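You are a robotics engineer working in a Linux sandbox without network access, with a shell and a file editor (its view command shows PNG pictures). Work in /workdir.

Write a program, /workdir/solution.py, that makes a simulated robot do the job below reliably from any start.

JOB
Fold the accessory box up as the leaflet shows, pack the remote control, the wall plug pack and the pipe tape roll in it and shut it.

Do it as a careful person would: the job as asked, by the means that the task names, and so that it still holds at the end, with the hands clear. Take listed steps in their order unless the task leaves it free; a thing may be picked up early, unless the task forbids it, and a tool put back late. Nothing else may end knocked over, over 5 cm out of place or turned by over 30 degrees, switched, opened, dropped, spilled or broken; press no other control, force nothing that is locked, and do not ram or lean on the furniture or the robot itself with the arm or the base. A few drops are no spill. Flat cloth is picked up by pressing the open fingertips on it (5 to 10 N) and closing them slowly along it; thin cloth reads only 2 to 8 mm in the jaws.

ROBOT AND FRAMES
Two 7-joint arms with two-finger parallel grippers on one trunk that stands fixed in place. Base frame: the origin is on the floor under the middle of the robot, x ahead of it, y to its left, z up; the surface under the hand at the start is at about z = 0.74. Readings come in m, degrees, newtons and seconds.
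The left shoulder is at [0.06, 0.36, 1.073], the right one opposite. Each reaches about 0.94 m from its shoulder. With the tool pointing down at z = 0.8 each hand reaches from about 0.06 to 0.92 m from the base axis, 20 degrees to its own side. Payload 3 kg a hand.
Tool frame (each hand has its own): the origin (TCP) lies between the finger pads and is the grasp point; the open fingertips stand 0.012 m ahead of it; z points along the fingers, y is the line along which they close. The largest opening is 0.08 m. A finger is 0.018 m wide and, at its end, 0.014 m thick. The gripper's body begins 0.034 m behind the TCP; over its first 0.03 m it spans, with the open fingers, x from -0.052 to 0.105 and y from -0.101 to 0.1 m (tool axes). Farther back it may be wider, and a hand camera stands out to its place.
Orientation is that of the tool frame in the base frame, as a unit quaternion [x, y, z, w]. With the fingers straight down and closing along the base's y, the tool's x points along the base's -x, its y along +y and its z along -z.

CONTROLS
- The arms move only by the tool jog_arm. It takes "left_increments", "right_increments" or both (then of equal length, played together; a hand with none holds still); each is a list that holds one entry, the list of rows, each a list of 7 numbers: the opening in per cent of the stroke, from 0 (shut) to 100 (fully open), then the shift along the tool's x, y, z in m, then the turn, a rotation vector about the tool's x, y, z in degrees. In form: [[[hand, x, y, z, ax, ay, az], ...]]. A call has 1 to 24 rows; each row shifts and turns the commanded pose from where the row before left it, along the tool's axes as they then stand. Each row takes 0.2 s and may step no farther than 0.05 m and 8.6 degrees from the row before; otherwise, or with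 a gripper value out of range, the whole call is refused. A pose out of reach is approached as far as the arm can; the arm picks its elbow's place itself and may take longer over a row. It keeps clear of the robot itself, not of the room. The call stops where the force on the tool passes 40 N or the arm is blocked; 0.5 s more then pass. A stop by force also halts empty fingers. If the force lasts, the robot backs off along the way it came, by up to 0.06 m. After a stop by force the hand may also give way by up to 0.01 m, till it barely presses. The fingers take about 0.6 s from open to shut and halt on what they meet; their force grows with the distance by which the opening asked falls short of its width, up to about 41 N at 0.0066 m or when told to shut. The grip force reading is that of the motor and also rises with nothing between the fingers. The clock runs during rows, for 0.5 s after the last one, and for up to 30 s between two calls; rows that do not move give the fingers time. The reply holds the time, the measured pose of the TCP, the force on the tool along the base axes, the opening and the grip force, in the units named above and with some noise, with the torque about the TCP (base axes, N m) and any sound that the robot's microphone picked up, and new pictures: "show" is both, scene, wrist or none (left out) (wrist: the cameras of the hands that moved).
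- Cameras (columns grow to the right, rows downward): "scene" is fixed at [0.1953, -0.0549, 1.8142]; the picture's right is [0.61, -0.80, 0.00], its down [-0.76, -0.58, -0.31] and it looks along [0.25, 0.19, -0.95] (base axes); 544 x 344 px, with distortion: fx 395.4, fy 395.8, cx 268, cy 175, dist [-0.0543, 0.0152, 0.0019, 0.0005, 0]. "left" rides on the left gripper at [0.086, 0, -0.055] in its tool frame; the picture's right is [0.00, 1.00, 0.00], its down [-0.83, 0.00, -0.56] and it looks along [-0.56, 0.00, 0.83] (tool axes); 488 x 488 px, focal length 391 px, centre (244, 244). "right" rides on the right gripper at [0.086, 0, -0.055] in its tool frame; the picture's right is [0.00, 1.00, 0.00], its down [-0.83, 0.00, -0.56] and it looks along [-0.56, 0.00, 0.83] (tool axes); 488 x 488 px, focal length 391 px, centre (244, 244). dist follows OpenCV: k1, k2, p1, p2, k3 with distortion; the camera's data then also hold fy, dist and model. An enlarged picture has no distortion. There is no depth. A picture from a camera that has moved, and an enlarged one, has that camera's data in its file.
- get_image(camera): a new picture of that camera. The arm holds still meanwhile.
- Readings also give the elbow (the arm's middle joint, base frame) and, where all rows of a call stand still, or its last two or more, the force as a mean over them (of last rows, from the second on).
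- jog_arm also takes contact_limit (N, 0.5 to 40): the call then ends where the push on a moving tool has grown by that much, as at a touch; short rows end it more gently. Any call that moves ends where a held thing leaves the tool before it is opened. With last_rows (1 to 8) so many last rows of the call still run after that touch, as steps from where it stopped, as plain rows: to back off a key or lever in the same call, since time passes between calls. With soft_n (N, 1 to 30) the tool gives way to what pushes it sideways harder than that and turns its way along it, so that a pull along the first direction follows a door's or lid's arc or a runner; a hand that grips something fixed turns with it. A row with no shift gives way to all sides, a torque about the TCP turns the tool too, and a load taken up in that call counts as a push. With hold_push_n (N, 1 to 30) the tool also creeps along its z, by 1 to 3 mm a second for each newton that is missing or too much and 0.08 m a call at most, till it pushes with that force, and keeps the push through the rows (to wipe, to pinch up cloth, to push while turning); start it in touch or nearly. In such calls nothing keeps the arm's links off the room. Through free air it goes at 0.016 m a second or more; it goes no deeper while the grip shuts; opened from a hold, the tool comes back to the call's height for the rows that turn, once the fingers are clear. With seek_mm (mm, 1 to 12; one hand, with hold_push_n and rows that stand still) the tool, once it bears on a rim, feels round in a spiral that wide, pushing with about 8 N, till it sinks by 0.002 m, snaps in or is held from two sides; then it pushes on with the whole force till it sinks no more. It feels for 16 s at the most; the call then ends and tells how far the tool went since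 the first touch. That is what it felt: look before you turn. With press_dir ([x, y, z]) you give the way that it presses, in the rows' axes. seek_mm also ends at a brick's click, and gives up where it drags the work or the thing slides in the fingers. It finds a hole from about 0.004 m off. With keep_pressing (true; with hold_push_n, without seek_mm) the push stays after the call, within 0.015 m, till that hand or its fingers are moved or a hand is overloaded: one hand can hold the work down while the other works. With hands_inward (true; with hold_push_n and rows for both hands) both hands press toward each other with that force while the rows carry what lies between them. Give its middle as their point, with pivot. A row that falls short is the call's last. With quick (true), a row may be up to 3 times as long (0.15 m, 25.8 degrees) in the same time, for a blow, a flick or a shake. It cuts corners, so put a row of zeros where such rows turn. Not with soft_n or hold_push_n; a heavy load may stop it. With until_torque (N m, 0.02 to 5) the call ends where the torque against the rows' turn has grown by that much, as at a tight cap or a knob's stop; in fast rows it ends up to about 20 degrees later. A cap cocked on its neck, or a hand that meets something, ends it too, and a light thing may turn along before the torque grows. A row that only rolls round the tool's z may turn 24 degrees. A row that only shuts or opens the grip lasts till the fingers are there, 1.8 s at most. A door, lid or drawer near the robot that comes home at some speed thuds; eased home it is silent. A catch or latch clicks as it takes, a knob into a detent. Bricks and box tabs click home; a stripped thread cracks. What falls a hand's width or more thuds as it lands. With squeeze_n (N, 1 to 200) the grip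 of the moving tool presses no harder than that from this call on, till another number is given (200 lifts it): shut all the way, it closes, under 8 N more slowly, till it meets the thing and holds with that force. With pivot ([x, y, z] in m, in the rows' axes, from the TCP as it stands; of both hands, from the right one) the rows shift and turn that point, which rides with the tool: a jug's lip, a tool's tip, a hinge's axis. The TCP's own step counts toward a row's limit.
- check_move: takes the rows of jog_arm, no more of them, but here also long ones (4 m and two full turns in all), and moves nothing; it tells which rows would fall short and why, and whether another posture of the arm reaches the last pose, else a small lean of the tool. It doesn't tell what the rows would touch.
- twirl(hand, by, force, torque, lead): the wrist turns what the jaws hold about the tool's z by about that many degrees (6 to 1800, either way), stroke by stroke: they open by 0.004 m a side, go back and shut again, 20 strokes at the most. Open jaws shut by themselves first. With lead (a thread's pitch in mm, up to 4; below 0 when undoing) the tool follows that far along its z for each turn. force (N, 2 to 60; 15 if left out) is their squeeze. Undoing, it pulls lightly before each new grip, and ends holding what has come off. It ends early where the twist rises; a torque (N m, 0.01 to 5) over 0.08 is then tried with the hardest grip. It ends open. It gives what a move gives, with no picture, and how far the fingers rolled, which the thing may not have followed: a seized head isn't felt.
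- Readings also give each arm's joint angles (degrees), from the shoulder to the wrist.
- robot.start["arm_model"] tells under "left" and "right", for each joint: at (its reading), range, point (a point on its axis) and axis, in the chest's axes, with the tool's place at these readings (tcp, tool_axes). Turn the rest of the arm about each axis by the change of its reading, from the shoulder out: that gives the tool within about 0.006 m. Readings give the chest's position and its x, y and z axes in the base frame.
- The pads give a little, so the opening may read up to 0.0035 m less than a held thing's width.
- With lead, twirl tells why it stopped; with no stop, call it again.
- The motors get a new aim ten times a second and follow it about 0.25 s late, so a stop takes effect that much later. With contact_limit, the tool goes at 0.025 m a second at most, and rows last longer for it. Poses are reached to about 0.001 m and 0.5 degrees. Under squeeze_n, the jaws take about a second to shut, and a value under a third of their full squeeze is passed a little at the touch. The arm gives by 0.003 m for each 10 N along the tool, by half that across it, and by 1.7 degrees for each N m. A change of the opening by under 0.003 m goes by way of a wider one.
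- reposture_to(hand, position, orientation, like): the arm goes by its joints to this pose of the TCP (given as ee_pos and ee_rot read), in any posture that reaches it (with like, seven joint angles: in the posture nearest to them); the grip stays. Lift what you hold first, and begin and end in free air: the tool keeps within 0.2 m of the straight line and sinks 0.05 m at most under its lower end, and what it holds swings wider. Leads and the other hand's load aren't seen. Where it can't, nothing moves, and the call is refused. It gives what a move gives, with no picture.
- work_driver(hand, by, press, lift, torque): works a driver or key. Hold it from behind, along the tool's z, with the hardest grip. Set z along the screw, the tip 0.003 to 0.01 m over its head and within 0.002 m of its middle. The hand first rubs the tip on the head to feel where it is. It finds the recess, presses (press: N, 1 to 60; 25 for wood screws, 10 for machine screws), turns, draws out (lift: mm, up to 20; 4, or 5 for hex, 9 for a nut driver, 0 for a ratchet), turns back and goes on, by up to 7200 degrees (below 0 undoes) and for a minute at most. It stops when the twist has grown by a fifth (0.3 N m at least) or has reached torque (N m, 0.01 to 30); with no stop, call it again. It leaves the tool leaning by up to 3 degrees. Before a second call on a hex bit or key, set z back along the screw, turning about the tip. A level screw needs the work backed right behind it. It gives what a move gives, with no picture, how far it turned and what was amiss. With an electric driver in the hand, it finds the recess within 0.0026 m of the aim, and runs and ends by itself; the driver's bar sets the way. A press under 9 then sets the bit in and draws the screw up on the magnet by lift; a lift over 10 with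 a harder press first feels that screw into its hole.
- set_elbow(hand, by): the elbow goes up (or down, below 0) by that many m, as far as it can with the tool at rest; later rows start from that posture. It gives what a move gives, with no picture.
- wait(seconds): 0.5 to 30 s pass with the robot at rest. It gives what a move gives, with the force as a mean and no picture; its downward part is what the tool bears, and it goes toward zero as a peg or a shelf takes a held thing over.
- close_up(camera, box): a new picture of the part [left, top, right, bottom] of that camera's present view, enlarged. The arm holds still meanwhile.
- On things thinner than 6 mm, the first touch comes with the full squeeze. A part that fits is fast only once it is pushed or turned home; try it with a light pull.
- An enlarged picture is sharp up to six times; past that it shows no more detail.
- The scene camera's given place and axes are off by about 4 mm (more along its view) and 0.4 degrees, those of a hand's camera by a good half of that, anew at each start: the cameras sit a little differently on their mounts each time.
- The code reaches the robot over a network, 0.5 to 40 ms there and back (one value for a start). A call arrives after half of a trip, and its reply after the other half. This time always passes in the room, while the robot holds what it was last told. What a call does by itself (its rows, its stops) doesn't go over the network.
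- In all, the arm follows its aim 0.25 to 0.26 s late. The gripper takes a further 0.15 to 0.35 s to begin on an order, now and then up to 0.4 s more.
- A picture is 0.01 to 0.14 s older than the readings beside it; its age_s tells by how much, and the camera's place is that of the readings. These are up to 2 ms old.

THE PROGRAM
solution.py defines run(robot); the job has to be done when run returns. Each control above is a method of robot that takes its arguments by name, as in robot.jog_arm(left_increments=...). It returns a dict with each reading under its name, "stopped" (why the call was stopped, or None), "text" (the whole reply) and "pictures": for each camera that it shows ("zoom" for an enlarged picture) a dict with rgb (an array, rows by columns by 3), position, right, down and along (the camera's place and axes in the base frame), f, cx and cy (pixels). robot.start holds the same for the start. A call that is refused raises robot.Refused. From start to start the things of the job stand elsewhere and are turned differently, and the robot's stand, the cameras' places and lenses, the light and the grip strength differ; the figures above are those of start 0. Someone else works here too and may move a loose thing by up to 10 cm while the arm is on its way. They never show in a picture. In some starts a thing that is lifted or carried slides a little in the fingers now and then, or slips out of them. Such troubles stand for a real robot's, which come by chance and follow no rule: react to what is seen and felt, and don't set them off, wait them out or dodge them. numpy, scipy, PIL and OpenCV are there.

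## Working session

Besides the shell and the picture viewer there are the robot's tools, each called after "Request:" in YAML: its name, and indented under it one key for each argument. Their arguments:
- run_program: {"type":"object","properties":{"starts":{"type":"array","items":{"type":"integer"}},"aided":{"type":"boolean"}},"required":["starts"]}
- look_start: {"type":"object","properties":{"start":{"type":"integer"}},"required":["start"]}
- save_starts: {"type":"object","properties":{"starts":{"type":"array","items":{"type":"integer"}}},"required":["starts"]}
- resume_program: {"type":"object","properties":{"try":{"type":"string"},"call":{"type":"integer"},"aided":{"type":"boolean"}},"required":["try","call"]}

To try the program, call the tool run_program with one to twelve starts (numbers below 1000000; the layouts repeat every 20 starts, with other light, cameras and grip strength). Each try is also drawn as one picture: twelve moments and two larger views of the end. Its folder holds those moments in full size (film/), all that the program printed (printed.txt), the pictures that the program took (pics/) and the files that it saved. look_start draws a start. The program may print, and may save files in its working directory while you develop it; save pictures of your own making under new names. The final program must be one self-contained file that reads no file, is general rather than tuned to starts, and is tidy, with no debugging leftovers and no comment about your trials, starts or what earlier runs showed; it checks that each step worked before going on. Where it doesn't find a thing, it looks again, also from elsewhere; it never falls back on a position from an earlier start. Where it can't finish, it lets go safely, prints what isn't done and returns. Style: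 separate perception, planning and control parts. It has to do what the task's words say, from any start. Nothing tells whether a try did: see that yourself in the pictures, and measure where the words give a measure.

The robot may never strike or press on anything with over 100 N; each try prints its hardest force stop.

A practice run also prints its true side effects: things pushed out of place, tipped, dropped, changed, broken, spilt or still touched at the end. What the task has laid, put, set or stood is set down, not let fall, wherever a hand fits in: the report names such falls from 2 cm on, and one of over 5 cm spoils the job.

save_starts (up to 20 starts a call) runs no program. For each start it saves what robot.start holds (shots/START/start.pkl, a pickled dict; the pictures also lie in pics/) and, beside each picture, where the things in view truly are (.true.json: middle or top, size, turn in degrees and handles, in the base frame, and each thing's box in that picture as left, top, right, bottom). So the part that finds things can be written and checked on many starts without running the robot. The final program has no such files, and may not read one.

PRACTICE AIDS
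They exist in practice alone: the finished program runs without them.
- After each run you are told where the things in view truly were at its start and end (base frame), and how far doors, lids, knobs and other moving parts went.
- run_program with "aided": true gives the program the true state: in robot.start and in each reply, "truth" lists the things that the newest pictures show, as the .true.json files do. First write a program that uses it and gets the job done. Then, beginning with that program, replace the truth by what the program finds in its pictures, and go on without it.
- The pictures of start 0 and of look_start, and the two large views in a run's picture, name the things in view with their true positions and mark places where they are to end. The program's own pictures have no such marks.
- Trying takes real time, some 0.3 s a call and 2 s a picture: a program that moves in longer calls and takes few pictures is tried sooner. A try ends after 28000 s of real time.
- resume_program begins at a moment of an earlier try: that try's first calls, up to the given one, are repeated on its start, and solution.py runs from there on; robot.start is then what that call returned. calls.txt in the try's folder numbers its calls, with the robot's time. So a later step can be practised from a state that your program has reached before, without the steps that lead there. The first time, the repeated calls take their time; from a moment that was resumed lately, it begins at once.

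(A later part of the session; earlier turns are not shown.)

```bash
cd /workdir/dev; sed -n 350,700p src/50_fold.py
```

```text
            self.fold_back_ear(side)
        self.look_from_above({'back wall': self.folds['back wall'], 'lid': self.folds['lid'], front: 93, back: 91})
        self.require(front, LEAST_EAR)
        self.require(back, LEAST_EAR)

    def fold_front_ear(self, side, final=163.0):
        self.jump(side, moved(at_front_ear(side, -12), w=114), NEAR_POSTURE)
        self.go({side: [moved(at_front_ear(side, -12), w=74), at_front_ear(side, -12)]})
        self.go({side: [at_front_ear(side, angle) for angle in steps(-12, final, 10)]}, 50)
        self.arms.rest(3.5)
        self.go({side: [at_front_ear(side, angle) for angle in steps(final, 70, 20)] + [moved(at_front_ear(side, 70), w=64)]}, STEADY)

    def fold_back_ear(self, side, final=160.0, pitch=8.0):
        slope = self.folds['back wall'] - pitch
        self.make_room(250, 22)
        self.jump(side, moved(at_back_ear(side, -20, slope), v=side * 90, w=45), SIDEWAYS_POSTURE)
        self.go({side: at_back_ear(side, -20, slope), -side: self.tipping(pitch)})
        self.go({side: [at_back_ear(side, angle, slope) for angle in steps(-20, final, 8)]}, 50)
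        self.arms.rest(3.5)
        self.go({side: [at_back_ear(side, 110, slope), peg(side, (12, side * 128, 50), attitude(side, away=-5)),
                        peg(side, (0, side * 180, 120), attitude(side))]}, STEADY)
        self.go({-side: self.tipping(0)}, STEADY)
        self.drag(self.place)

    # -- side walls ------------------------------------------------------------------------------------

    def fold_side_wall(self, side):
        self.hold(-side)
        if side not in self.locked:
            self.raise_side_flap(side)
            self.roll_inner_wall(side)
            self.press_tabs_home(side)
            self.locked.add(side)
            self.folds.update({f'{HAND[side]} {part}': angle for part, angle in LOCKED_SIDE.items()})
            self.arms.jaws(side, 26)
            self.go({side: [astride_side_wall(side, 90), moved(astride_side_wall(side, 140), v=side * 70)]})
            self.go({-side: self.tipping(0)}, 20)
        outer = f'{HAND[side]} outer wall'
        self.look_from_above({'back wall': 85, 'lid': self.folds['lid'], outer: 90})
        self.require(outer, 80)
        self.require('back wall', 76)

    def raise_side_flap(self, side):
        """The box is tipped so that a finger gets under the flap, and is set down on that finger."""
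        def lift(last):
            self.go({side: [under_side_flap(side, angle) for angle in steps(17.5, last, 4)]}, 60)
        beside = beside_box(side, -47, 256, 30)
        self.jump(side, beside_box(side, -47, 270, 130), RAISING_POSTURE)
        self.go({side: beside, -side: [self.tipping(pitch) for pitch in steps(0, 40, 8)]}, 2 * STEADY)
        self.go({side: under_side_flap(side, 17.5)}, STEADY)
        self.go({-side: [self.tipping(pitch) for pitch in steps(40, 0, 8)]}, 60)
        self.arms.bear(self.box, -side, (0, 0, 11), within=4)
        if self.folds['back wall'] < 78:
            lift(60)
            way = [beside_box(side, -47, 265, 70), beside_box(side, 0, 255, 150)]
            self.go({side: [under_side_flap(side, 45), under_side_flap(side, 30), *way,
                            behind_wing(side, 60, 190), behind_wing(side, 60)]})
            self.go({side: [behind_wing(side, slope) for slope in steps(60, 99, 8)]}, STEADY)
            self.arms.rest(3)
            self.go({side: [behind_wing(side, 70), behind_wing(side, 70, 190)]}, STEADY)
            self.go({side: [*way[::-1], beside, under_side_flap(side, 17.5)]})
        lift(85)

    def roll_inner_wall(self, side):
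        """One finger stays behind the outer wall while the other leads the inner wall over and down."""
        arms, box = self.arms, self.box
        self.go({side: [straddling(side, 137, 104, opening, 15) for opening in (14, 28, 42, 56)]})
        self.go({side: [straddling(side, v, w, 56, 15) for v, w in ((120, 105), (100, 104), (82, 96), (68, 83))]}, 60)
        self.go({side: [straddling(side, v, w, 56, 15) for v, w in ((60, 68), (56, 56))]}, 40)
        arms.bear(box, -side, (0, 0, 3))
        arms.insist(box, side, [straddling(side, *way) for way in ((59, 45, 50, 12), (66, 35, 42, 8), (76, 28, 31, 4))], 20)
        arms.insist(box, side, [straddling(side, 84, 27, 22, 0)] * 2, 20)

    def press_tabs_home(self, side):
        """The jaws bring the tabs over their slots, then the palm presses the wall's top down till they click."""
        arms, box = self.arms, self.box
        arms.clicked = False
        for opening in (8.3, 9.0, 8.3, 9.5, 8.0, 9.0):
            try:
                self.squeeze_side_wall(side)
                arms.jaws(side, opening)
                arms.shift(box, side, (0, 0, -8), 6, pause=3)
                for push in (20, 27, 32):
                    if not arms.clicked:
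                        arms.bear(box, side, (0, 0, push), within=4, speed=5, until_click=True)
                    if not arms.clicked:
                        arms.insist(box, side, [moved(arms.aim(side, box), u) for u in (-2.5, 2.5, 0, 0, 0)], 6)
                    if arms.tip(side, box)[2] < 22 and push > 20:
                        break
            except Stopped:
                arms.insist(box, -side, self.tipping(0), 10)
            arms.unload(box, side, 1, 20)
            if arms.clicked:
                return
        raise Failed(f'the tabs of the {HAND[side]} wall did not click')

    def squeeze_side_wall(self, side):
        """Shuts the jaws on the doubled wall; rising eases its tabs over the floor."""
        arms = self.arms
        arms.insist(self.box, side, [astride_side_wall(side, 26, opening) for opening in (12, 3, 0, 0, 0)], 20)
        for w in (28, 30, 31):
            if arms.width(side) > 10:
                arms.insist(self.box, side, [astride_side_wall(side, w, 0)] * 5, 10)
        if not 7 < arms.width(side) < 12:
            raise Failed(f'the {HAND[side]} inner wall is not between the jaws')

    # -- wings and lid ---------------------------------------------------------------------------------

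    def fold_wing(self, side):
        def sweep(angles, speed):
            self.go({side: [at_wing(side, angle) for angle in angles],
                     -side: [self.tipping(wing_pitch(angle)) for angle in angles]}, speed)
        wing = f'{HAND[side]} wing'
        self.hold(-side)
        self.jump(side, moved(at_wing(side, -20), v=side * 90), SIDEWAYS_POSTURE)
        self.go({side: at_wing(side, -20)})
        sweep(steps(-20, 180, 8), 50)
        self.arms.rest(2)
        sweep(steps(180, 75, 15), STEADY)
        self.go({side: peg(side, (0, side * 190, 160), attitude(side)), -side: self.tipping(0)})
        self.look_from_above({'lid': 0, wing: 96})
        self.require(wing, LEAST_WING)

    def open_lid(self):
        if self.folds['lid'] > -30 or self.folds['tuck'] < 42:
            self.bend_lid_back(self.first_side)
        if self.holder:
            self.drag(self.place)
            self.release()
        self.look_from_above({'lid': -47, 'tuck': 56})
        self.require('tuck', 42)

    def bend_lid_back(self, side, last=-8.0):
        """Bends the lid back by its tuck flap, which folds the flap too."""
        def tuck(lid):
            return np.interp(lid, (last, first), (last + 100, first + self.folds['tuck']))
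        first = LID_UP - 7 + min(0.0, self.folds['lid'] + 7)
        self.hold(-side)
        self.make_room(300)
        above = on_tuck(side, first, tuck(first), 85)._replace(opening=FULL_OPENING)
        self.jump(side, moved(above, v=side * 100), HOLDING_POSTURE)
        self.go({side: [above, on_tuck(side, first, tuck(first))]})
        self.arms.jaws(side, 0, rows=6)
        self.check_hold(side, 'tuck flap')
        self.go({side: [on_tuck(side, lid, tuck(lid)) for lid in steps(first, last, 6)]}, 60)
        self.arms.rest(3.5)
        self.go({side: [on_tuck(side, lid, tuck(last)) for lid in steps(last, LID_WIDE, 8)]}, STEADY)
        self.arms.jaws(side, 40)
        above = on_tuck(side, LID_WIDE, tuck(last), 85)
        self.go({side: [above, moved(above, v=side * 150)]})
        self.folds.update({'lid': -47, 'tuck': 56})

    # -- accessories -----------------------------------------------------------------------------------

    def best_grasp(self, name, spot, for_packing):
        """The grasp to use, and by how much it is crowded."""
        return min(((grasp, crowding(grasp, spot, self.arms.shoulder(grasp.side), self.far_limit))
                    for grasp in grasps(name, spot, for_packing)), key=lambda choice: choice[1])

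    def pick_up(self, name, for_packing):
        """Lifts an accessory clear of the table, looking at it once more from just above."""
        arms = self.arms
        for _ in range(6):
            planned = self.spots[name]
            grasp, _ = self.best_grasp(name, planned, for_packing)
            side, level = grasp.side, Frame(planned.origin)
            self.go_to_lookout(-side)
            arms.reposture(level, side, over_item(grasp, 130), upright_posture(grasp.spin))
            arms.move(level, {side: over_item(grasp, 70, FULL_OPENING)})
            spot = self.eyes.find_item([arms.pictures()], name, planned, 130)
            if spot and spot.distance(planned) < 15 and abs(wrap(spot.yaw - planned.yaw, 180)) < 10:
                level = Frame(spot.origin, wrap(spot.yaw - planned.yaw, 180))
                if self.close_on(Load(name, grasp, level)):
                    return
            arms.jaws(side, FULL_OPENING)
            arms.move(level, {side: over_item(grasp, 130)})
            self.spots[name] = spot or self.seek(name)
        raise Failed(f'the {name} could not be picked up')

    def close_on(self, load):
        """Grips and lifts an accessory, and tells whether it came along."""
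        arms, (name, grasp, level) = self.arms, load
        arms.move(level, {grasp.side: over_item(grasp, 38)})
        if arms.touch(level, grasp.side, over_item(grasp, grip_height(name)), SLOW, 6):
            return False
        arms.jaws(grasp.side, 0, rows=6)
        try:
            for lift, speed in ((14, 40), (30, STEADY)):
                if self.has_item(grasp):
                    arms.move(level, {grasp.side: over_item(grasp, grip_height(name) + lift)}, speed)
        except Slipped:
            return False
        self.load = load if self.has_item(grasp) else None
        return bool(self.load)

    def has_item(self, grasp):
        return abs(self.arms.width(grasp.side) - grasp.width) < 4

    def lay_aside(self):
        """Lays the carried accessory down far out on its side of the table."""
        arms, (name, grasp, level) = self.arms, self.load
        side, low = grasp.side, grip_height(name)
        spot = parking_spot(self.spots[name], [self.spots[other] for other in self.spots if other != name], self.place,
                            lambda free: self.best_grasp(name, free, True)[1])
        level = Frame(spot.origin, level.yaw)
        arms.move(level, {side: over_item(grasp, arms.tip(side, level)[2])}, 1.5 * STEADY)
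        arms.move(level, {side: over_item(grasp, low + 12)}, STEADY)
        arms.touch(level, side, over_item(grasp, low - 1), 6, 3)
        self.load, self.spots[name] = None, spot
        arms.jaws(side, FULL_OPENING)
        arms.move(level, {side: over_item(grasp, 130)})

    def pack(self, name):
        if not self.is_packed(name):
            self.put_in_box(name)
            self.look_from_above({'lid': self.folds['lid']})
            if not self.is_packed(name):
                raise Failed(f'the {name} is not seen in the box')
        self.spots.pop(name, None)
        if name == REMOTE:
            self.shake_down(LEFT)

    def is_packed(self, name):
        """Whether the pictures that were just taken show an accessory inside the box."""
        spot = self.eyes.find_item([self.arms.reply], name, self.box.shifted(w=CARD), 90)
        return bool(spot) and bool(np.all(abs(self.box.to_local(spot.origin)[:2]) < (HALF_DEPTH - 12, HALF_WIDTH - 20)))

    def put_in_box(self, name):
        arms = self.arms
        if self.best_grasp(name, self.spots[name], True)[1] > 0:
            self.pick_up(name, False)
            self.lay_aside()
        self.pick_up(name, True)
        grasp = self.load.grasp
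        way_over, way_in, way_down, way_out = packing_ways(grasp.side, name)
        self.go({grasp.side: way_over}, 0.7 * FAST)
        if self.look() > 10:
            self.go({grasp.side: way_over[-1]}, STEADY)
        self.go({grasp.side: way_in}, 50)
        arms.touch(self.box, grasp.side, way_down, 15, 5)
        self.load = None
        arms.jaws(grasp.side, grasp.width + 5)
        self.go({grasp.side: way_out}, 1.5 * STEADY)

    def shake_down(self, side, pitch=40.0):
        """Tips the box so that the remote control slides to the back wall."""
        self.hold(side)
        self.make_room(280)
        self.go({side: [self.tipping(angle) for angle in (*steps(0, pitch, 8), *steps(pitch, 0, 8))]}, 60)
        self.drag(self.place)
        self.release()
        self.look_from_above()

    # -- shutting --------------------------------------------------------------------------------------

    def bring_lid_forward(self, side):
        if self.folds['lid'] < LEAST_LID:
            self.push_lid_over(side)
        self.look_from_above({'lid': 18, 'tuck': 56})
        self.require('lid', LEAST_LID)

    def push_lid_over(self, side, last=142.0):
        """Pushes the open lid over by its tuck flap, so that it comes to rest leaning forward."""
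        first = LID_UP + self.folds['lid']
        upright = max(first, 80.0)
        if first < 70:
            self.hold(-side)
            self.drag(self.place)
        start = astride_tuck(side, first)
        self.jump(side, moved(start, v=side * 100, w=60), HOLDING_POSTURE)
        self.go({side: [moved(start, w=60), start]})
        self.go({side: [behind_tuck(side, slope) for slope in steps(first - 5, upright, 5)]}, 50)
        self.release()
        self.go_to_lookout(-side)
        self.go({side: [behind_tuck(side, slope) for slope in steps(upright, last, 5)]}, 50)
        self.arms.rest(3)
        self.go({side: [behind_tuck(side, slope, 70) for slope in steps(last, 100, 6)]
                 + [moved(behind_tuck(side, 100, 70), w=60)]}, STEADY)

    def shut_lid(self, side):
        """One hand draws the lid down and backs the box, the other steers the tuck flap behind the front wall."""
        arms, other = self.arms, -side
        waiting = before_tuck(other, 32, 50)._replace(tip=vec(-85, other * 180, 120))
        self.jump(other, waiting, NEAR_POSTURE)
        self.jump(side, moved(claw(side, 85, 30), w=90), HOLDING_POSTURE)
        self.go({side: claw(side, 85), other: waiting})
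        self.go({side: [claw(side, gape) for gape in steps(85, 34, 5)]}, 50)
        self.go({other: [before_tuck(other, 32, 50, 30), before_tuck(other, 32, 50, 8)]}, STEADY)
        self.go({other: [before_tuck(other, 32, bend) for bend in steps(50, 114, 5)]}, 30)
        for gape, bend in ((28, 112), (25, 110), (22, 106)):
            self.go({side: claw(side, gape + 2), other: before_tuck(other, gape, bend)}, 15)
        if sum(arms.force(hand, self.box)[2] for hand in HAND) > 12:
            raise Failed('the tuck flap landed on the front wall')
        arms.shift(self.box, other, (-25, 0, 10), 40)
        self.go({other: waiting})
        self.go({side: [claw(side, gape, np.interp(gape, (0, 24), (22, 40))) for gape in steps(24, -3, 3)]}, 20)
        arms.rest(4)
        self.go({side: moved(claw(side, 0, 22), w=60)}, STEADY)
        self.look_from_above({'lid': 94, 'tuck': 85})
        self.require('lid', 82)


def run(robot):
    job = Job(robot)
    tasks = [('folding the front wall', job.fold_front_wall),
             ('folding the back wall', job.fold_back_wall),
             ('folding in the first two ears', lambda: job.fold_ears(-job.first_side)),
             ('folding in the other two ears', lambda: job.fold_ears(job.first_side)),
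             ('locking the first side wall', lambda: job.fold_side_wall(job.first_side)),
             ('locking the other side wall', lambda: job.fold_side_wall(-job.first_side)),
             ('folding the first lid wing', lambda: job.fold_wing(-job.first_side)),
             ('folding the other lid wing', lambda: job.fold_wing(job.first_side)),
             ('folding the tuck flap', job.open_lid),
             *((f'packing the {name}', lambda name=name: job.pack(name)) for name in ITEMS),
             ('bringing the lid forward', lambda: job.bring_lid_forward(LEFT)),
             ('shutting the lid', lambda: job.shut_lid(LEFT))]
    for index, (title, task) in enumerate(tasks):
        try:
            job.attempt(task)
        except Failed as trouble:
            job.let_go()
            print(f'Gave up {title}: {trouble}. Not done: {", ".join(title for title, _ in tasks[index:])}.')
            return
    print('The box is folded, packed and shut.')
```

```bash
cd /workdir/dev; cat src/25_eyes.py; cat src/90_dev.py src/20_truth.py
```

```text
# ======================================================================================================
# Perception
# ======================================================================================================

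CARD_TINT = 0.22            # card is redder than the table by more than this, as a log of red over blue
MOUNT_ERROR = np.array([2.5, 2.5, 3.5, 0.25, 0.25, 0.25])       # of a hand's camera: mm, then degrees
LEAST_LIKENESS = 0.61
OPPONENT_COLOURS = np.array([(0.33, 1.4, 0.4), (0.33, -1.4, 0.4), (0.33, 0, -0.8)], np.float32)

# Points along the panels' outlines, in the flat blank: the panel's index, the place, the way along the outline.
Rim = namedtuple('Rim', 'panel point along')


def blank_rim(spacing=7.0):
    samples = []
    for index, panel in enumerate(PANELS.values()):
        for start, end in zip(panel.outline, np.roll(panel.outline, -1, axis=0)):
            length = np.linalg.norm(end - start)
            count = max(1, round(length / spacing))
            samples += [(index, start + (end - start) * (k + 0.5) / count, (end - start) / length) for k in range(count)]
    return Rim(*map(np.array, zip(*samples)))


RIM = blank_rim()


def hand_spheres(reply, name):
    """Centres and radii (m) of spheres that enclose a hand and its forearm."""
    tcp, axes = np.array(reply[name + '_ee_pos']), Rotation.from_quat(reply[name + '_ee_rot']).as_matrix()
    half = 500 * reply[name + '_gripper_width']
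    spheres = [(0, sign * (half + y), z, radius) for sign in (-1, 1)
               for y, z, radius in ((7, 4, 16), (9, -10, 17), (14, -26, 19))]
    spheres += [(0, y, z, 30) for y in range(-80, 81, 20) for z in (-55, -80)]
    spheres += [(-35, 0, -62, 30), (50, 0, -65, 25), (86, 0, -55, 24), (0, 0, -125, 58), (0, 0, -170, 68)]
    spheres = np.array(spheres, float) / 1000
    forearm = np.linspace(tcp - 0.22 * axes[:, 2], reply[name + '_elbow'], 8)
    return np.vstack([tcp + spheres[:, :3] @ axes.T, forearm]), np.r_[spheres[:, 3], np.full(len(forearm), 0.085)]


def pick(image, pixels):
    """The values of an image at pixels between its own; pixels is an array of rows of (column, row)."""
    pixels = np.clip(pixels, -1000, 2000).astype(np.float32)
    return cv2.remap(image, pixels.reshape(len(pixels), -1, 2), None, cv2.INTER_LINEAR).reshape(pixels.shape[:-1])


class View:
    """A picture of a hand's camera."""

    def __init__(self, reply, side, correction, neutral):
        picture = reply['pictures'][HAND[side]]
        self.side, self.rgb = side, picture['rgb']
        self.focal, self.centre = picture['f'], vec(picture['cx'], picture['cy'])
        self.given = np.array(picture['position']), np.array([picture['right'], picture['down'], picture['along']])
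        self.correct(correction)
        light = np.log(cv2.GaussianBlur(self.rgb.astype(np.float32), (0, 0), 0.7) + 8)
        self.shade = light.mean(axis=2)
        self.tint = light[..., 0] - light[..., 2]
        self.clear = self._clear_of_hands(reply)
        self.neutral = float(np.percentile(self.tint[self.clear > 0], 30)) if neutral is None else neutral
        self.card = np.clip((self.tint - self.neutral) / CARD_TINT * 2 - 2, -1, 1) * self.clear

    def correct(self, correction):
        """Takes the camera to sit off its given place and axes by that much."""
        position, axes = self.given
        self.position = position + correction[:3] @ axes / 1000
        self.axes = cv2.Rodrigues(np.radians(correction[3:]))[0] @ axes

    def project(self, points):
        local = (points - self.position) @ self.axes.T
        return self.centre + self.focal * local[..., :2] / np.maximum(local[..., 2:], 0.02)

    def aimed_at(self, height):
        """The point at that height which lies in the middle of the picture."""
        return self.position + self.axes[2] * (height - self.position[2]) / min(self.axes[2, 2], -0.3)

    def _clear_of_hands(self, reply):
        clear = np.zeros(self.tint.shape, np.float32)
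        clear[3:-3, 3:-3] = 1
        for name in HAND.values():
            for centre, radius in zip(*hand_spheres(reply, name)):
                depth = (centre - self.position) @ self.axes[2]
                if depth > 2.5 * radius:
                    column, row = self.project(centre)
                    cv2.circle(clear, (round(column), round(row)), round(1.15 * self.focal * radius / depth), 0, -1)
        return clear


class Shape:
    """The card as it would stand at a frame and with given fold angles."""

    def __init__(self, frame, folds):
        self.frame = frame
        self.places = list(panel_places(folds).values())[1:]

    def rim(self, chosen=slice(None), face=0.0):
        """Points of the rim, on the card's one or other face, in the base frame."""
        rotations, offsets = (np.array(part)[RIM.panel[chosen]] for part in zip(*self.places))
        points = RIM.point[chosen] + np.multiply.outer(face, (0, 0, MID_CARD))
        return self.frame.to_world(np.einsum('nij,nj->ni', rotations, points) + offsets)

    def across_rim(self, view):
        """Where the rim lies in a view, and the directions across it."""
        rotations = np.array([rotation for rotation, _ in self.places])[RIM.panel]
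        points = self.rim()
        pixels = view.project(points)
        along = view.project(points + np.einsum('nij,nj->ni', rotations, RIM.along) @ self.frame.axes.T / 1000) - pixels
        return pixels, along[:, ::-1] * (1, -1) / np.maximum(np.linalg.norm(along, axis=1, keepdims=True), 0.25)

    def mask(self, view, shrink=1, faces=(0,)):
        """The pixels of a view that the card covers."""
        mask = np.zeros(view.card[::shrink, ::shrink].shape, np.uint8)
        for panel, (rotation, offset) in zip(PANELS.values(), self.places):
            for face in faces:
                corners = self.frame.to_world((panel.outline + (0, 0, face * MID_CARD)) @ rotation.T + offset)
                cv2.fillPoly(mask, [np.round(view.project(corners) * 8 / shrink).astype(np.int32)], 1, shift=3)
        return mask

    def outline(self, view):
        """The rim's points that stand out against the background: their indices, faces and outward directions."""
        mask = self.mask(view, faces=(-1, 0, 1)).astype(np.float32)
        pixels, across = self.across_rim(view)
        outward = across * np.sign(pick(mask, pixels - 4 * across) - pick(mask, pixels + 4 * across))[:, None]
        face = np.sign(np.sum((view.project(self.rim(face=np.ones(len(pixels)))) - pixels) * outward, axis=1))
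        pixels = view.project(self.rim(face=face))
        seen = ((pick(mask, pixels + 1.7 * outward) < 0.3) & (pick(mask, pixels + 4 * outward) < 0.1)
                & (pick(mask, pixels - 3 * outward) > 0.9) & (pick(view.clear, pixels) > 0.9))
        return np.flatnonzero(seen), face[seen], outward[seen]

    def in_sight(self, view, points):
        """Which of the points no panel hides from the view."""
        eye, points = self.frame.to_local(view.position), self.frame.to_local(points)
        free = np.ones(len(points), bool)
        for panel, (rotation, offset) in zip(PANELS.values(), self.places):
            start, ends = (eye - offset) @ rotation - (0, 0, MID_CARD), (points - offset) @ rotation - (0, 0, MID_CARD)
            behind = (start[2] * ends[:, 2] < 0) & (abs(ends[:, 2]) > 2)
            hits = (start + (ends - start) * start[2] / np.where(behind, start[2] - ends[:, 2], 1)[:, None])[:, :2]
            free &= ~(behind & np.all((hits > panel.outline.min(0)[:2]) & (hits < panel.outline.max(0)[:2]), axis=1))
        return free


def overlap(views, shape):
    """How many more pixels of card than of background a shape covers."""
    return sum(4 * float(np.sum(view.card[::2, ::2] * shape.mask(view, 2))) for view in views)


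def edge_strength(views, shape, name):
    """How well the pictures show an edge, with card on both sides of it, along the free rim of a panel."""
    panel, strengths = PANELS[name], []
    free = ((RIM.panel == list(PANELS).index(name))
            & (np.linalg.norm(np.cross(RIM.point - panel.hinge, panel.axis), axis=1) > 12))
    for view in views:
        pixels, across = (part[free] for part in shape.across_rim(view))
        profiles = pixels[:, None] + np.arange(-3, 4)[:, None] * across[:, None]
        strength = np.ptp(pick(view.shade, profiles), axis=1) * np.all(pick(view.card, profiles[:, ::6]) > 0, axis=1)
        strengths += list(strength[shape.in_sight(view, shape.rim(free)) & (pick(view.clear, pixels) > 0.9)])
    return np.sum(np.tanh(np.array(strengths) / 0.3)) / (len(strengths) + 4)


def card_edges(view, shape, reach):
    """Finds the card's edge within reach of a shape's outline; gives the outline, where it is, and the share found."""
    chosen, face, outward = shape.outline(view)
    if not len(chosen):
        return (chosen, face, outward, np.zeros(0)), np.zeros(0, bool)
    pixels = view.project(shape.rim(chosen, face))
    offsets = np.arange(-reach - 2, reach + 2.1, 0.5)
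    profiles = pixels[:, None] + offsets[:, None] * outward[:, None]
    tint = np.minimum(pick(view.tint, profiles) - view.neutral, 3 * CARD_TINT)
    drop = (tint[:, :-6] - tint[:, 6:]) * pick(view.clear, profiles[:, 6:])
    best = np.argmax(drop * np.exp(-0.3 * (offsets[3:-3] / reach) ** 2), axis=1)
    peak = np.maximum(drop - 0.6 * drop.max(axis=1, keepdims=True), 0) * (abs(offsets[3:-3] - offsets[3 + best, None]) < 2.1)
    found = (drop[np.arange(len(best)), best] > 0.6 * CARD_TINT) & (peak.sum(axis=1) > 0)
    offset = (peak @ offsets[3:-3])[found] / peak.sum(axis=1)[found]
    return (chosen[found], face[found], outward[found], np.sum(pixels * outward, axis=1)[found] + offset), found


def item_template(name, scale):
    """An accessory's top as it looks from above, with a margin of table; scale is in mm a pixel."""
    def patch(colour, u, v, width, length):
        image[(abs(across - u) < width / 2) & (abs(up - v) < length / 2)] = colour
    item, fine = ITEMS[name], 4
    columns, rows = (round((size + 8) / scale) for size in item[:2])
    across, up = np.meshgrid(*((np.arange(count * fine) + 0.5 - count * fine / 2) * scale / fine for count in (columns, rows)))
    image = np.full((*across.shape, 3), 150, np.float32)
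    if name == REMOTE:
        patch((225, 225, 222), 0, 0.5, 42.5, item.length)
        patch((160, 178, 155), 0, 39, 34, 42.5)
        patch((115, 128, 112), 0, 39, 21, 13.5)
        for v in (5.3, -12.5, -30.5, -48.7):
            for u in (-9.5, 9.5):
                patch((205, 103, 54) if u < 0 < v else (158, 161, 170), u, v, 13, 8.2)
    elif name == PLUGS:
        image[:] = (105, 110, 125)
        patch((215, 215, 215), 0, 0, item.width, item.length)
        for place in ((0, 12.5, 60, 6.5), (0, 0, 60, 6.5), (-13, -12.7, 8, 11), (0, -12.7, 8, 4), (13, -12.7, 8, 11)):
            patch((125, 135, 160), *place)
    else:
        for radius, colour in ((item.width / 2, (205, 195, 165)), (14, (125, 90, 50)), (12.5, (65, 50, 35))):
            image[np.hypot(across, up) < radius] = colour
    return cv2.resize(image, (columns, rows), interpolation=cv2.INTER_AREA)


def match_item(view, name, frame, reach, scale):
    """The best match of an accessory that lies turned like the frame and within reach of it: likeness and frame."""
    def detail(image):
        image = image @ OPPONENT_COLOURS
        return image - cv2.GaussianBlur(image, (0, 0), 8 / scale, borderType=cv2.BORDER_REPLICATE)
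    blur = max(1.5, 0.6 * scale)
    template = detail(cv2.GaussianBlur(item_template(name, scale), (0, 0), blur / scale))
    half = round(reach / scale)
    u, v = np.meshgrid(*((np.arange(count + 2 * half) + 0.5 - count / 2 - half) * scale for count in template.shape[1::-1]))
    pixels = view.project(frame.to_world(np.dstack([u, v, np.full(u.shape, ITEMS[name].height)])))
    pixels = np.clip(pixels, -1000, 2000).astype(np.float32)
    smooth = cv2.GaussianBlur(view.rgb, (0, 0), blur * view.focal / 1000 / np.linalg.norm(view.position - frame.origin))
    top = cv2.remap(smooth, pixels, None, cv2.INTER_LINEAR, borderMode=cv2.BORDER_REPLICATE)
    likeness = cv2.matchTemplate(detail(top.astype(np.float32)), template, cv2.TM_CCOEFF_NORMED)
    clear = cv2.matchTemplate(cv2.remap(view.clear, pixels, None, cv2.INTER_NEAREST), np.ones(template.shape[:2], np.float32),
                              cv2.TM_CCORR) / template[..., 0].size
    likeness[clear < 0.8] = 0
    _, best, _, (column, row) = cv2.minMaxLoc(likeness)
    return best, frame.shifted((column - half) * scale, (row - half) * scale)


class Eyes:
    """Finds the box and the accessories in the pictures of the two hand cameras."""

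    def __init__(self):
        self.corrections = {side: np.zeros(6) for side in HAND}
        self.neutrals = dict.fromkeys(HAND)

    def views(self, replies):
        views = [View(reply, side, self.corrections[side], self.neutrals[side]) for reply in replies for side in HAND]
        self.neutrals = {view.side: view.neutral for view in views[:2]}
        return views

    def find_box(self, replies, near, folds, free=()):
        """Where the box stands and how the free panels are folded; it is sought near the frame, then everywhere."""
        views = self.views(replies)
        for search in (False, True):
            box, angles = self._cover(views, self._search(views, near, folds) if search else near, folds, free)
            box, angles, fit = self._align(views, box, angles, free)
            if fit > 0.6:
                break
        else:
            raise Failed('the box is not seen')
        for name in free:
            if 'ear' in name or 'wing' in name:
                strength, angle = max((edge_strength(views, Shape(box, {**angles, name: angle}), name), angle)
                                      for angle in np.arange(30.0, 124, 2))
                self.strength = strength
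                angles[name] = angle if strength > 0.33 else min(angles[name], 45.0)
        return box, angles

    def calibrate(self, replies, box, folds, leeway):
        """Corrects the cameras' mounts so that all pictures agree on the box; its height may change by about leeway mm."""
        return self._align(self.views(replies), box, folds, (), leeway)[0]

    def find_item(self, replies, name, near, reach=None):
        """The frame of an accessory that lies within reach (mm) of the given one, else anywhere in view; or None."""
        def likeness(match):
            return match[0] - 0.3 * np.linalg.norm(match[2].position - match[1].origin)
        matches = []
        for view in self.views(replies):
            middle = near.origin if reach else view.aimed_at(near.origin[2])
            matches += [(*match_item(view, name, Frame(middle, 90 + yaw), reach or 340, 2.5), view)
                        for yaw in ([0] if name == TAPE else range(0, 360, 8))]
        best, spot, view = max(matches, key=likeness)
        for step, scale in ((3, 1.0), (1, 0.5)):
            turns = [0] if name == TAPE else step * np.arange(-2, 3)
            best, spot = max((match_item(view, name, spot.shifted(yaw=yaw), 6 * scale, scale) for yaw in turns),
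                             key=lambda match: match[0])
        self.likeness = best
        return spot if best > LEAST_LIKENESS else None

    @staticmethod
    def _search(views, near, folds):
        """The frame, out of a coarse grid over the table, at which the panels fall on most card."""
        points = np.array([(corner + 2 * panel.outline.mean(0)) / 3 @ rotation.T + offset for panel, (rotation, offset)
                           in zip(PANELS.values(), Shape(ROOM, folds).places) for corner in panel.outline])
        origins = np.array([(x, y, near.origin[2]) for x in np.arange(0.25, 0.68, 0.012) for y in np.arange(-0.26, 0.26, 0.012)])
        yaws = np.arange(-60, 61, 5)
        scores = [sum(pick(view.card, view.project(origins[:, None] + Frame((0, 0, 0), yaw).to_world(points))).sum(axis=1)
                      for view in views) for yaw in yaws]
        best_yaw, best_origin = np.unravel_index(np.argmax(scores), np.shape(scores))
        return Frame(origins[best_origin], yaws[best_yaw])

    @staticmethod
    def _cover(views, box, folds, free):
        """Shifts and folds the shape, one freedom at a time, till it covers the most card."""
        def shape(values):
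            return box.shifted(*values[:2], 0, values[2]), {**folds, **{name: folds[name] + by for name, by in zip(free, values[3:])}}

        def gain(values):
            return overlap(views, Shape(*shape(values))) - 3 * np.abs(values).sum()
        values = np.zeros(3 + len(free))
        for shift, swing, count in ((8, 8, 8), (8, 6, 3), (4, 4, 2), (4, 2, 2), (2, 2, 1), (2, 1, 1)):
            for index, step in enumerate(np.diag([shift, shift, shift / 3] + [swing] * len(free))):
                most = count if index > 2 else 2
                values = max((values + times * step for times in range(-most, most + 1)), key=gain)
        return shape(values)

    def _align(self, views, box, folds, free, leeway=None):
        """Fits the shape's outline to the card's edges, with leeway also its height and the cameras' mounts.

        Gives the frame, the fold angles and the share of the outline that lies on an edge.
        """
        def shape(values):
            if leeway:
                for view in views:
                    view.correct(values[-12:-6] if view.side == LEFT else values[-6:])
            return (box.shifted(*values[:2], values[-13] if leeway else 0, values[2]),
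                    {**folds, **{name: folds[name] + by for name, by in zip(free, values[3:])}})

        def gaps(values):
            card = Shape(*shape(values))
            return np.concatenate([np.sum(view.project(card.rim(chosen, face)) * outward, axis=1) - edge
                                   for view, (chosen, face, outward, edge) in zip(views, edges)])
        spread = np.r_[10, 10, 3, np.full(len(free), 5), [leeway, *MOUNT_ERROR, *MOUNT_ERROR] if leeway else []]
        values = np.r_[np.zeros(3 + len(free)), [0, *self.corrections[LEFT], *self.corrections[RIGHT]] if leeway else []]
        for reach in (12, 8, 5, 3, 3):
            edges, found = zip(*(card_edges(view, Shape(*shape(values)), reach) for view in views))
            weights = 0.5 / np.sqrt(1 + (3 * gaps(values) / reach) ** 2)
            values = least_squares(lambda trial: np.r_[weights * gaps(trial), trial / spread], values,
                                   x_scale=spread, max_nfev=4).x
        if leeway:
            self.corrections = {LEFT: values[-12:-6], RIGHT: values[-6:]}
        self.fit = np.sum(abs(gaps(values)) < 2.5) / max(30, sum(map(len, found)))
        return (*shape(values), self.fit)




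# ---- DEV: logging and dumps (not part of the final file) ----
import sys, pickle, traceback
DEV = {'job': None, 'n': 0, 'last': None, 'every': True}
_init, _take, _pictures, _attempt, _run, _look, _item = Job.__init__, Arms._call, Arms.pictures, Job.attempt, run, Job.look, Eyes.find_item


def dev_log(text, loud=False):
    if loud:
        print(text)
    if DEV['job'] is None or type(DEV['job'].arms.robot).__name__ != 'Fake':
        with open('log.txt', 'a') as f:
            f.write(text + '\n')


def dev_where():
    f, out = sys._getframe(), []
    while f:
        if isinstance(f.f_locals.get('self'), Job) and f.f_code.co_name not in ('go', 'jump', 'attempt', 'lift', 'sweep', 'dev_attempt', 'dev_step', 'dev_look', 'look_from_above', 'look'):
            out.append(f'{f.f_code.co_name}:{f.f_lineno - f.f_code.co_firstlineno}')
        f = f.f_back
    return out


def dev_init(self, robot):
    _init(self, robot)
    DEV['job'] = self


def dev_take(self, control, **arguments):
    before = {s: self.measured(s) for s in HAND}
    _take(self, control, **arguments)
    reply = self.reply
    job, T, where = DEV['job'], dev_truth(reply), dev_where()
    DEV['n'] += 1
    text = f"{DEV['n']:3d} {reply['time']:5.1f} {'<'.join(where[:2])}"
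    frame = job.box
    short = lambda k: ''.join(w[0] for w in k.split())
    state = {}
    if 'accessory box' in T:
        b = T['accessory box']
        state['box'] = str(np.round(frame.to_local(b['centre'])).astype(int).tolist()).replace(' ', '') + f"y{wrap(dev_box(T).yaw - frame.yaw):.0f}" + (f"t{b['tilt']}" if b['tilt'] else '')
    for k, v in sorted(T.items()):
        if 'now' in v:
            state[short(k)] = f"={round(v['now'])}"
        elif k in ITEMS:
            state[short(k)] = str(np.round((frame if np.abs(frame.to_local(v['centre'])).max() < 150 else ROOM).to_local(v['centre'])).astype(int).tolist()).replace(' ', '') + f"y{v['yaw']:.0f}" + (f"t{v['tilt']}" if v.get('tilt') else '')
    last = DEV['last'] = DEV['last'] or {}
    text += ' ' + ' '.join(k + v for k, v in state.items() if last.get(k, '=0') != v)
    last.update(state)
    for s in HAND:
        now = self.measured(s)
        if np.linalg.norm(now.position - before[s].position) > 0.0004 or abs(now.opening - before[s].opening) > 1 or np.linalg.norm(self.force(s, frame)) > 4:
            text += f" | {HAND[s][0]} {np.round(self.tip(s, frame), 1).tolist()} F{np.round(self.force(s, frame)).astype(int).tolist()} o{self.width(s):.1f}".replace(', ', ',')
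            text += ' q' + ','.join(f'{x:.0f}' for x in reply[HAND[s] + '_joint angles'])
    if 'heard' in reply['text']:
        text += ' HEARD' + reply['text'].split('heard')[1][:60].split('\n')[0]
    if reply['stopped']:
        text += ' STOPPED ' + reply['stopped'][:90]
    dev_log(text, type(self.robot).__name__ == 'Fake' and DEV['every'])


def dev_pictures(self):
    reply = _pictures(self)
    job = DEV['job']
    if type(self.robot).__name__ != 'Fake':
        pickle.dump({'reply': {k: v for k, v in reply.items()}, 'where': dev_where(), 'box': (job.box.origin, job.box.yaw), 'folds': dict(job.folds),
                     'holder': job.holder, 'models': self.models, 'spots': {k: (v.origin, v.yaw) for k, v in job.spots.items()}},
                    open(f"look_{DEV['n']:03d}.pkl", 'wb'))
    return reply


def dev_attempt(self, step, **k):
    def dev_step():
        try:
            return step()
        except Failed as e:
            dev_log(f"!!! FAIL {DEV['n']} {[x.name for x in traceback.extract_tb(e.__traceback__) if hasattr(Job, x.name)][-2:]} {str(e)[:100]}", True)
            raise
    return _attempt(self, dev_step, **k)


def dev_look(self, expected=()):
    try:
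        return _look(self, expected)
    finally:
        T = dev_truth(self.arms.reply)
        text = f"{DEV['n']:3d} SEEN fit {getattr(self.eyes, 'fit', 1):.2f} " + ' '.join(
            f"{''.join(w[0] for w in k.split())} {self.folds[k]:.0f}/" + (f"{T[k]['now']:.0f}" if k in T else '?') for k in expected)
        if 'accessory box' in T:
            text += f" err {np.round(self.box.to_local(T['accessory box']['centre'])[:2], 1).tolist()} {wrap(dev_box(T).yaw - self.box.yaw):.1f}"
        dev_log(text)


def dev_item(self, replies, name, near, reach=None):
    spot = _item(self, replies, name, near, reach)
    t = dev_truth(replies[-1]).get(name) or dev_truth(replies[0]).get(name)
    dev_log(f"{DEV['n']:3d} ITEM {name} like {getattr(self, 'likeness', 1):.2f} " + (str(np.round(spot.to_local(t['centre'])[:2], 1).tolist()) if spot and t else str(spot and np.round(spot.origin, 3))))
    return spot


def run(robot):
    if type(robot).__name__ == 'Fake':
        type(robot).tag = property(lambda s: ([w.split(':')[0] for w in dev_where() if w.split(':')[0] not in ('pin',)] or [''])[0])
    try:
        _run(robot)
    except Exception as e:
        dev_log(f"!!! ENDED {DEV['n']} {repr(e)[:130]} {[f'{x.name}:{x.lineno}' for x in traceback.extract_tb(e.__traceback__)][-6:]}", True)
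        if type(robot).__name__ != 'Fake':
            DEV['job'].arms.pictures()


Job.__init__, Arms._call, Arms.pictures, Job.attempt, Job.look, Eyes.find_item = dev_init, dev_take, dev_pictures, dev_attempt, dev_look, dev_item
def dev_truth(reply):
    t = reply.get('truth') or []
    if isinstance(t, dict):
        t = t.get('things', t)
    return {x['name'].replace('accessory box ', '').replace('tuck flap', 'tuck').replace('lid wing', 'wing'): x for x in t}


def dev_box(T, table=0.74):
    b = T['accessory box']
    yaw = b['yaw'] + 90
    for name, extra in (('left outer wall', 0), ('right outer wall', 180), ('back wall', 90), ('front wall', -90)):
        if name in T:
            yaw = np.degrees(np.arctan2(T[name]['axis'][1], T[name]['axis'][0])) + extra
            break
    return Frame([*b['centre'][:2], table], wrap(yaw))


class Eyes:
    """DEV stub: answers from the aided truth."""

    def calibrate(self, replies, box, folds, leeway):
        return box

    def find_box(self, replies, near, folds, free=()):
        T = dev_truth(replies[-1])
        return dev_box(T, near.origin[2]) if 'accessory box' in T else near, {**folds, **{k: T[k]['now'] for k in free if k in T}}

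    def find_item(self, replies, name, near, reach=None):
        for reply in replies[::-1]:
            t = dev_truth(reply).get(name)
            if t:
                f = Frame([*t['centre'][:2], near.origin[2]], t['yaw'] if 'roll' not in name else 90)
                return f if reach is None or f.distance(near) < 1.2 * reach else None
```

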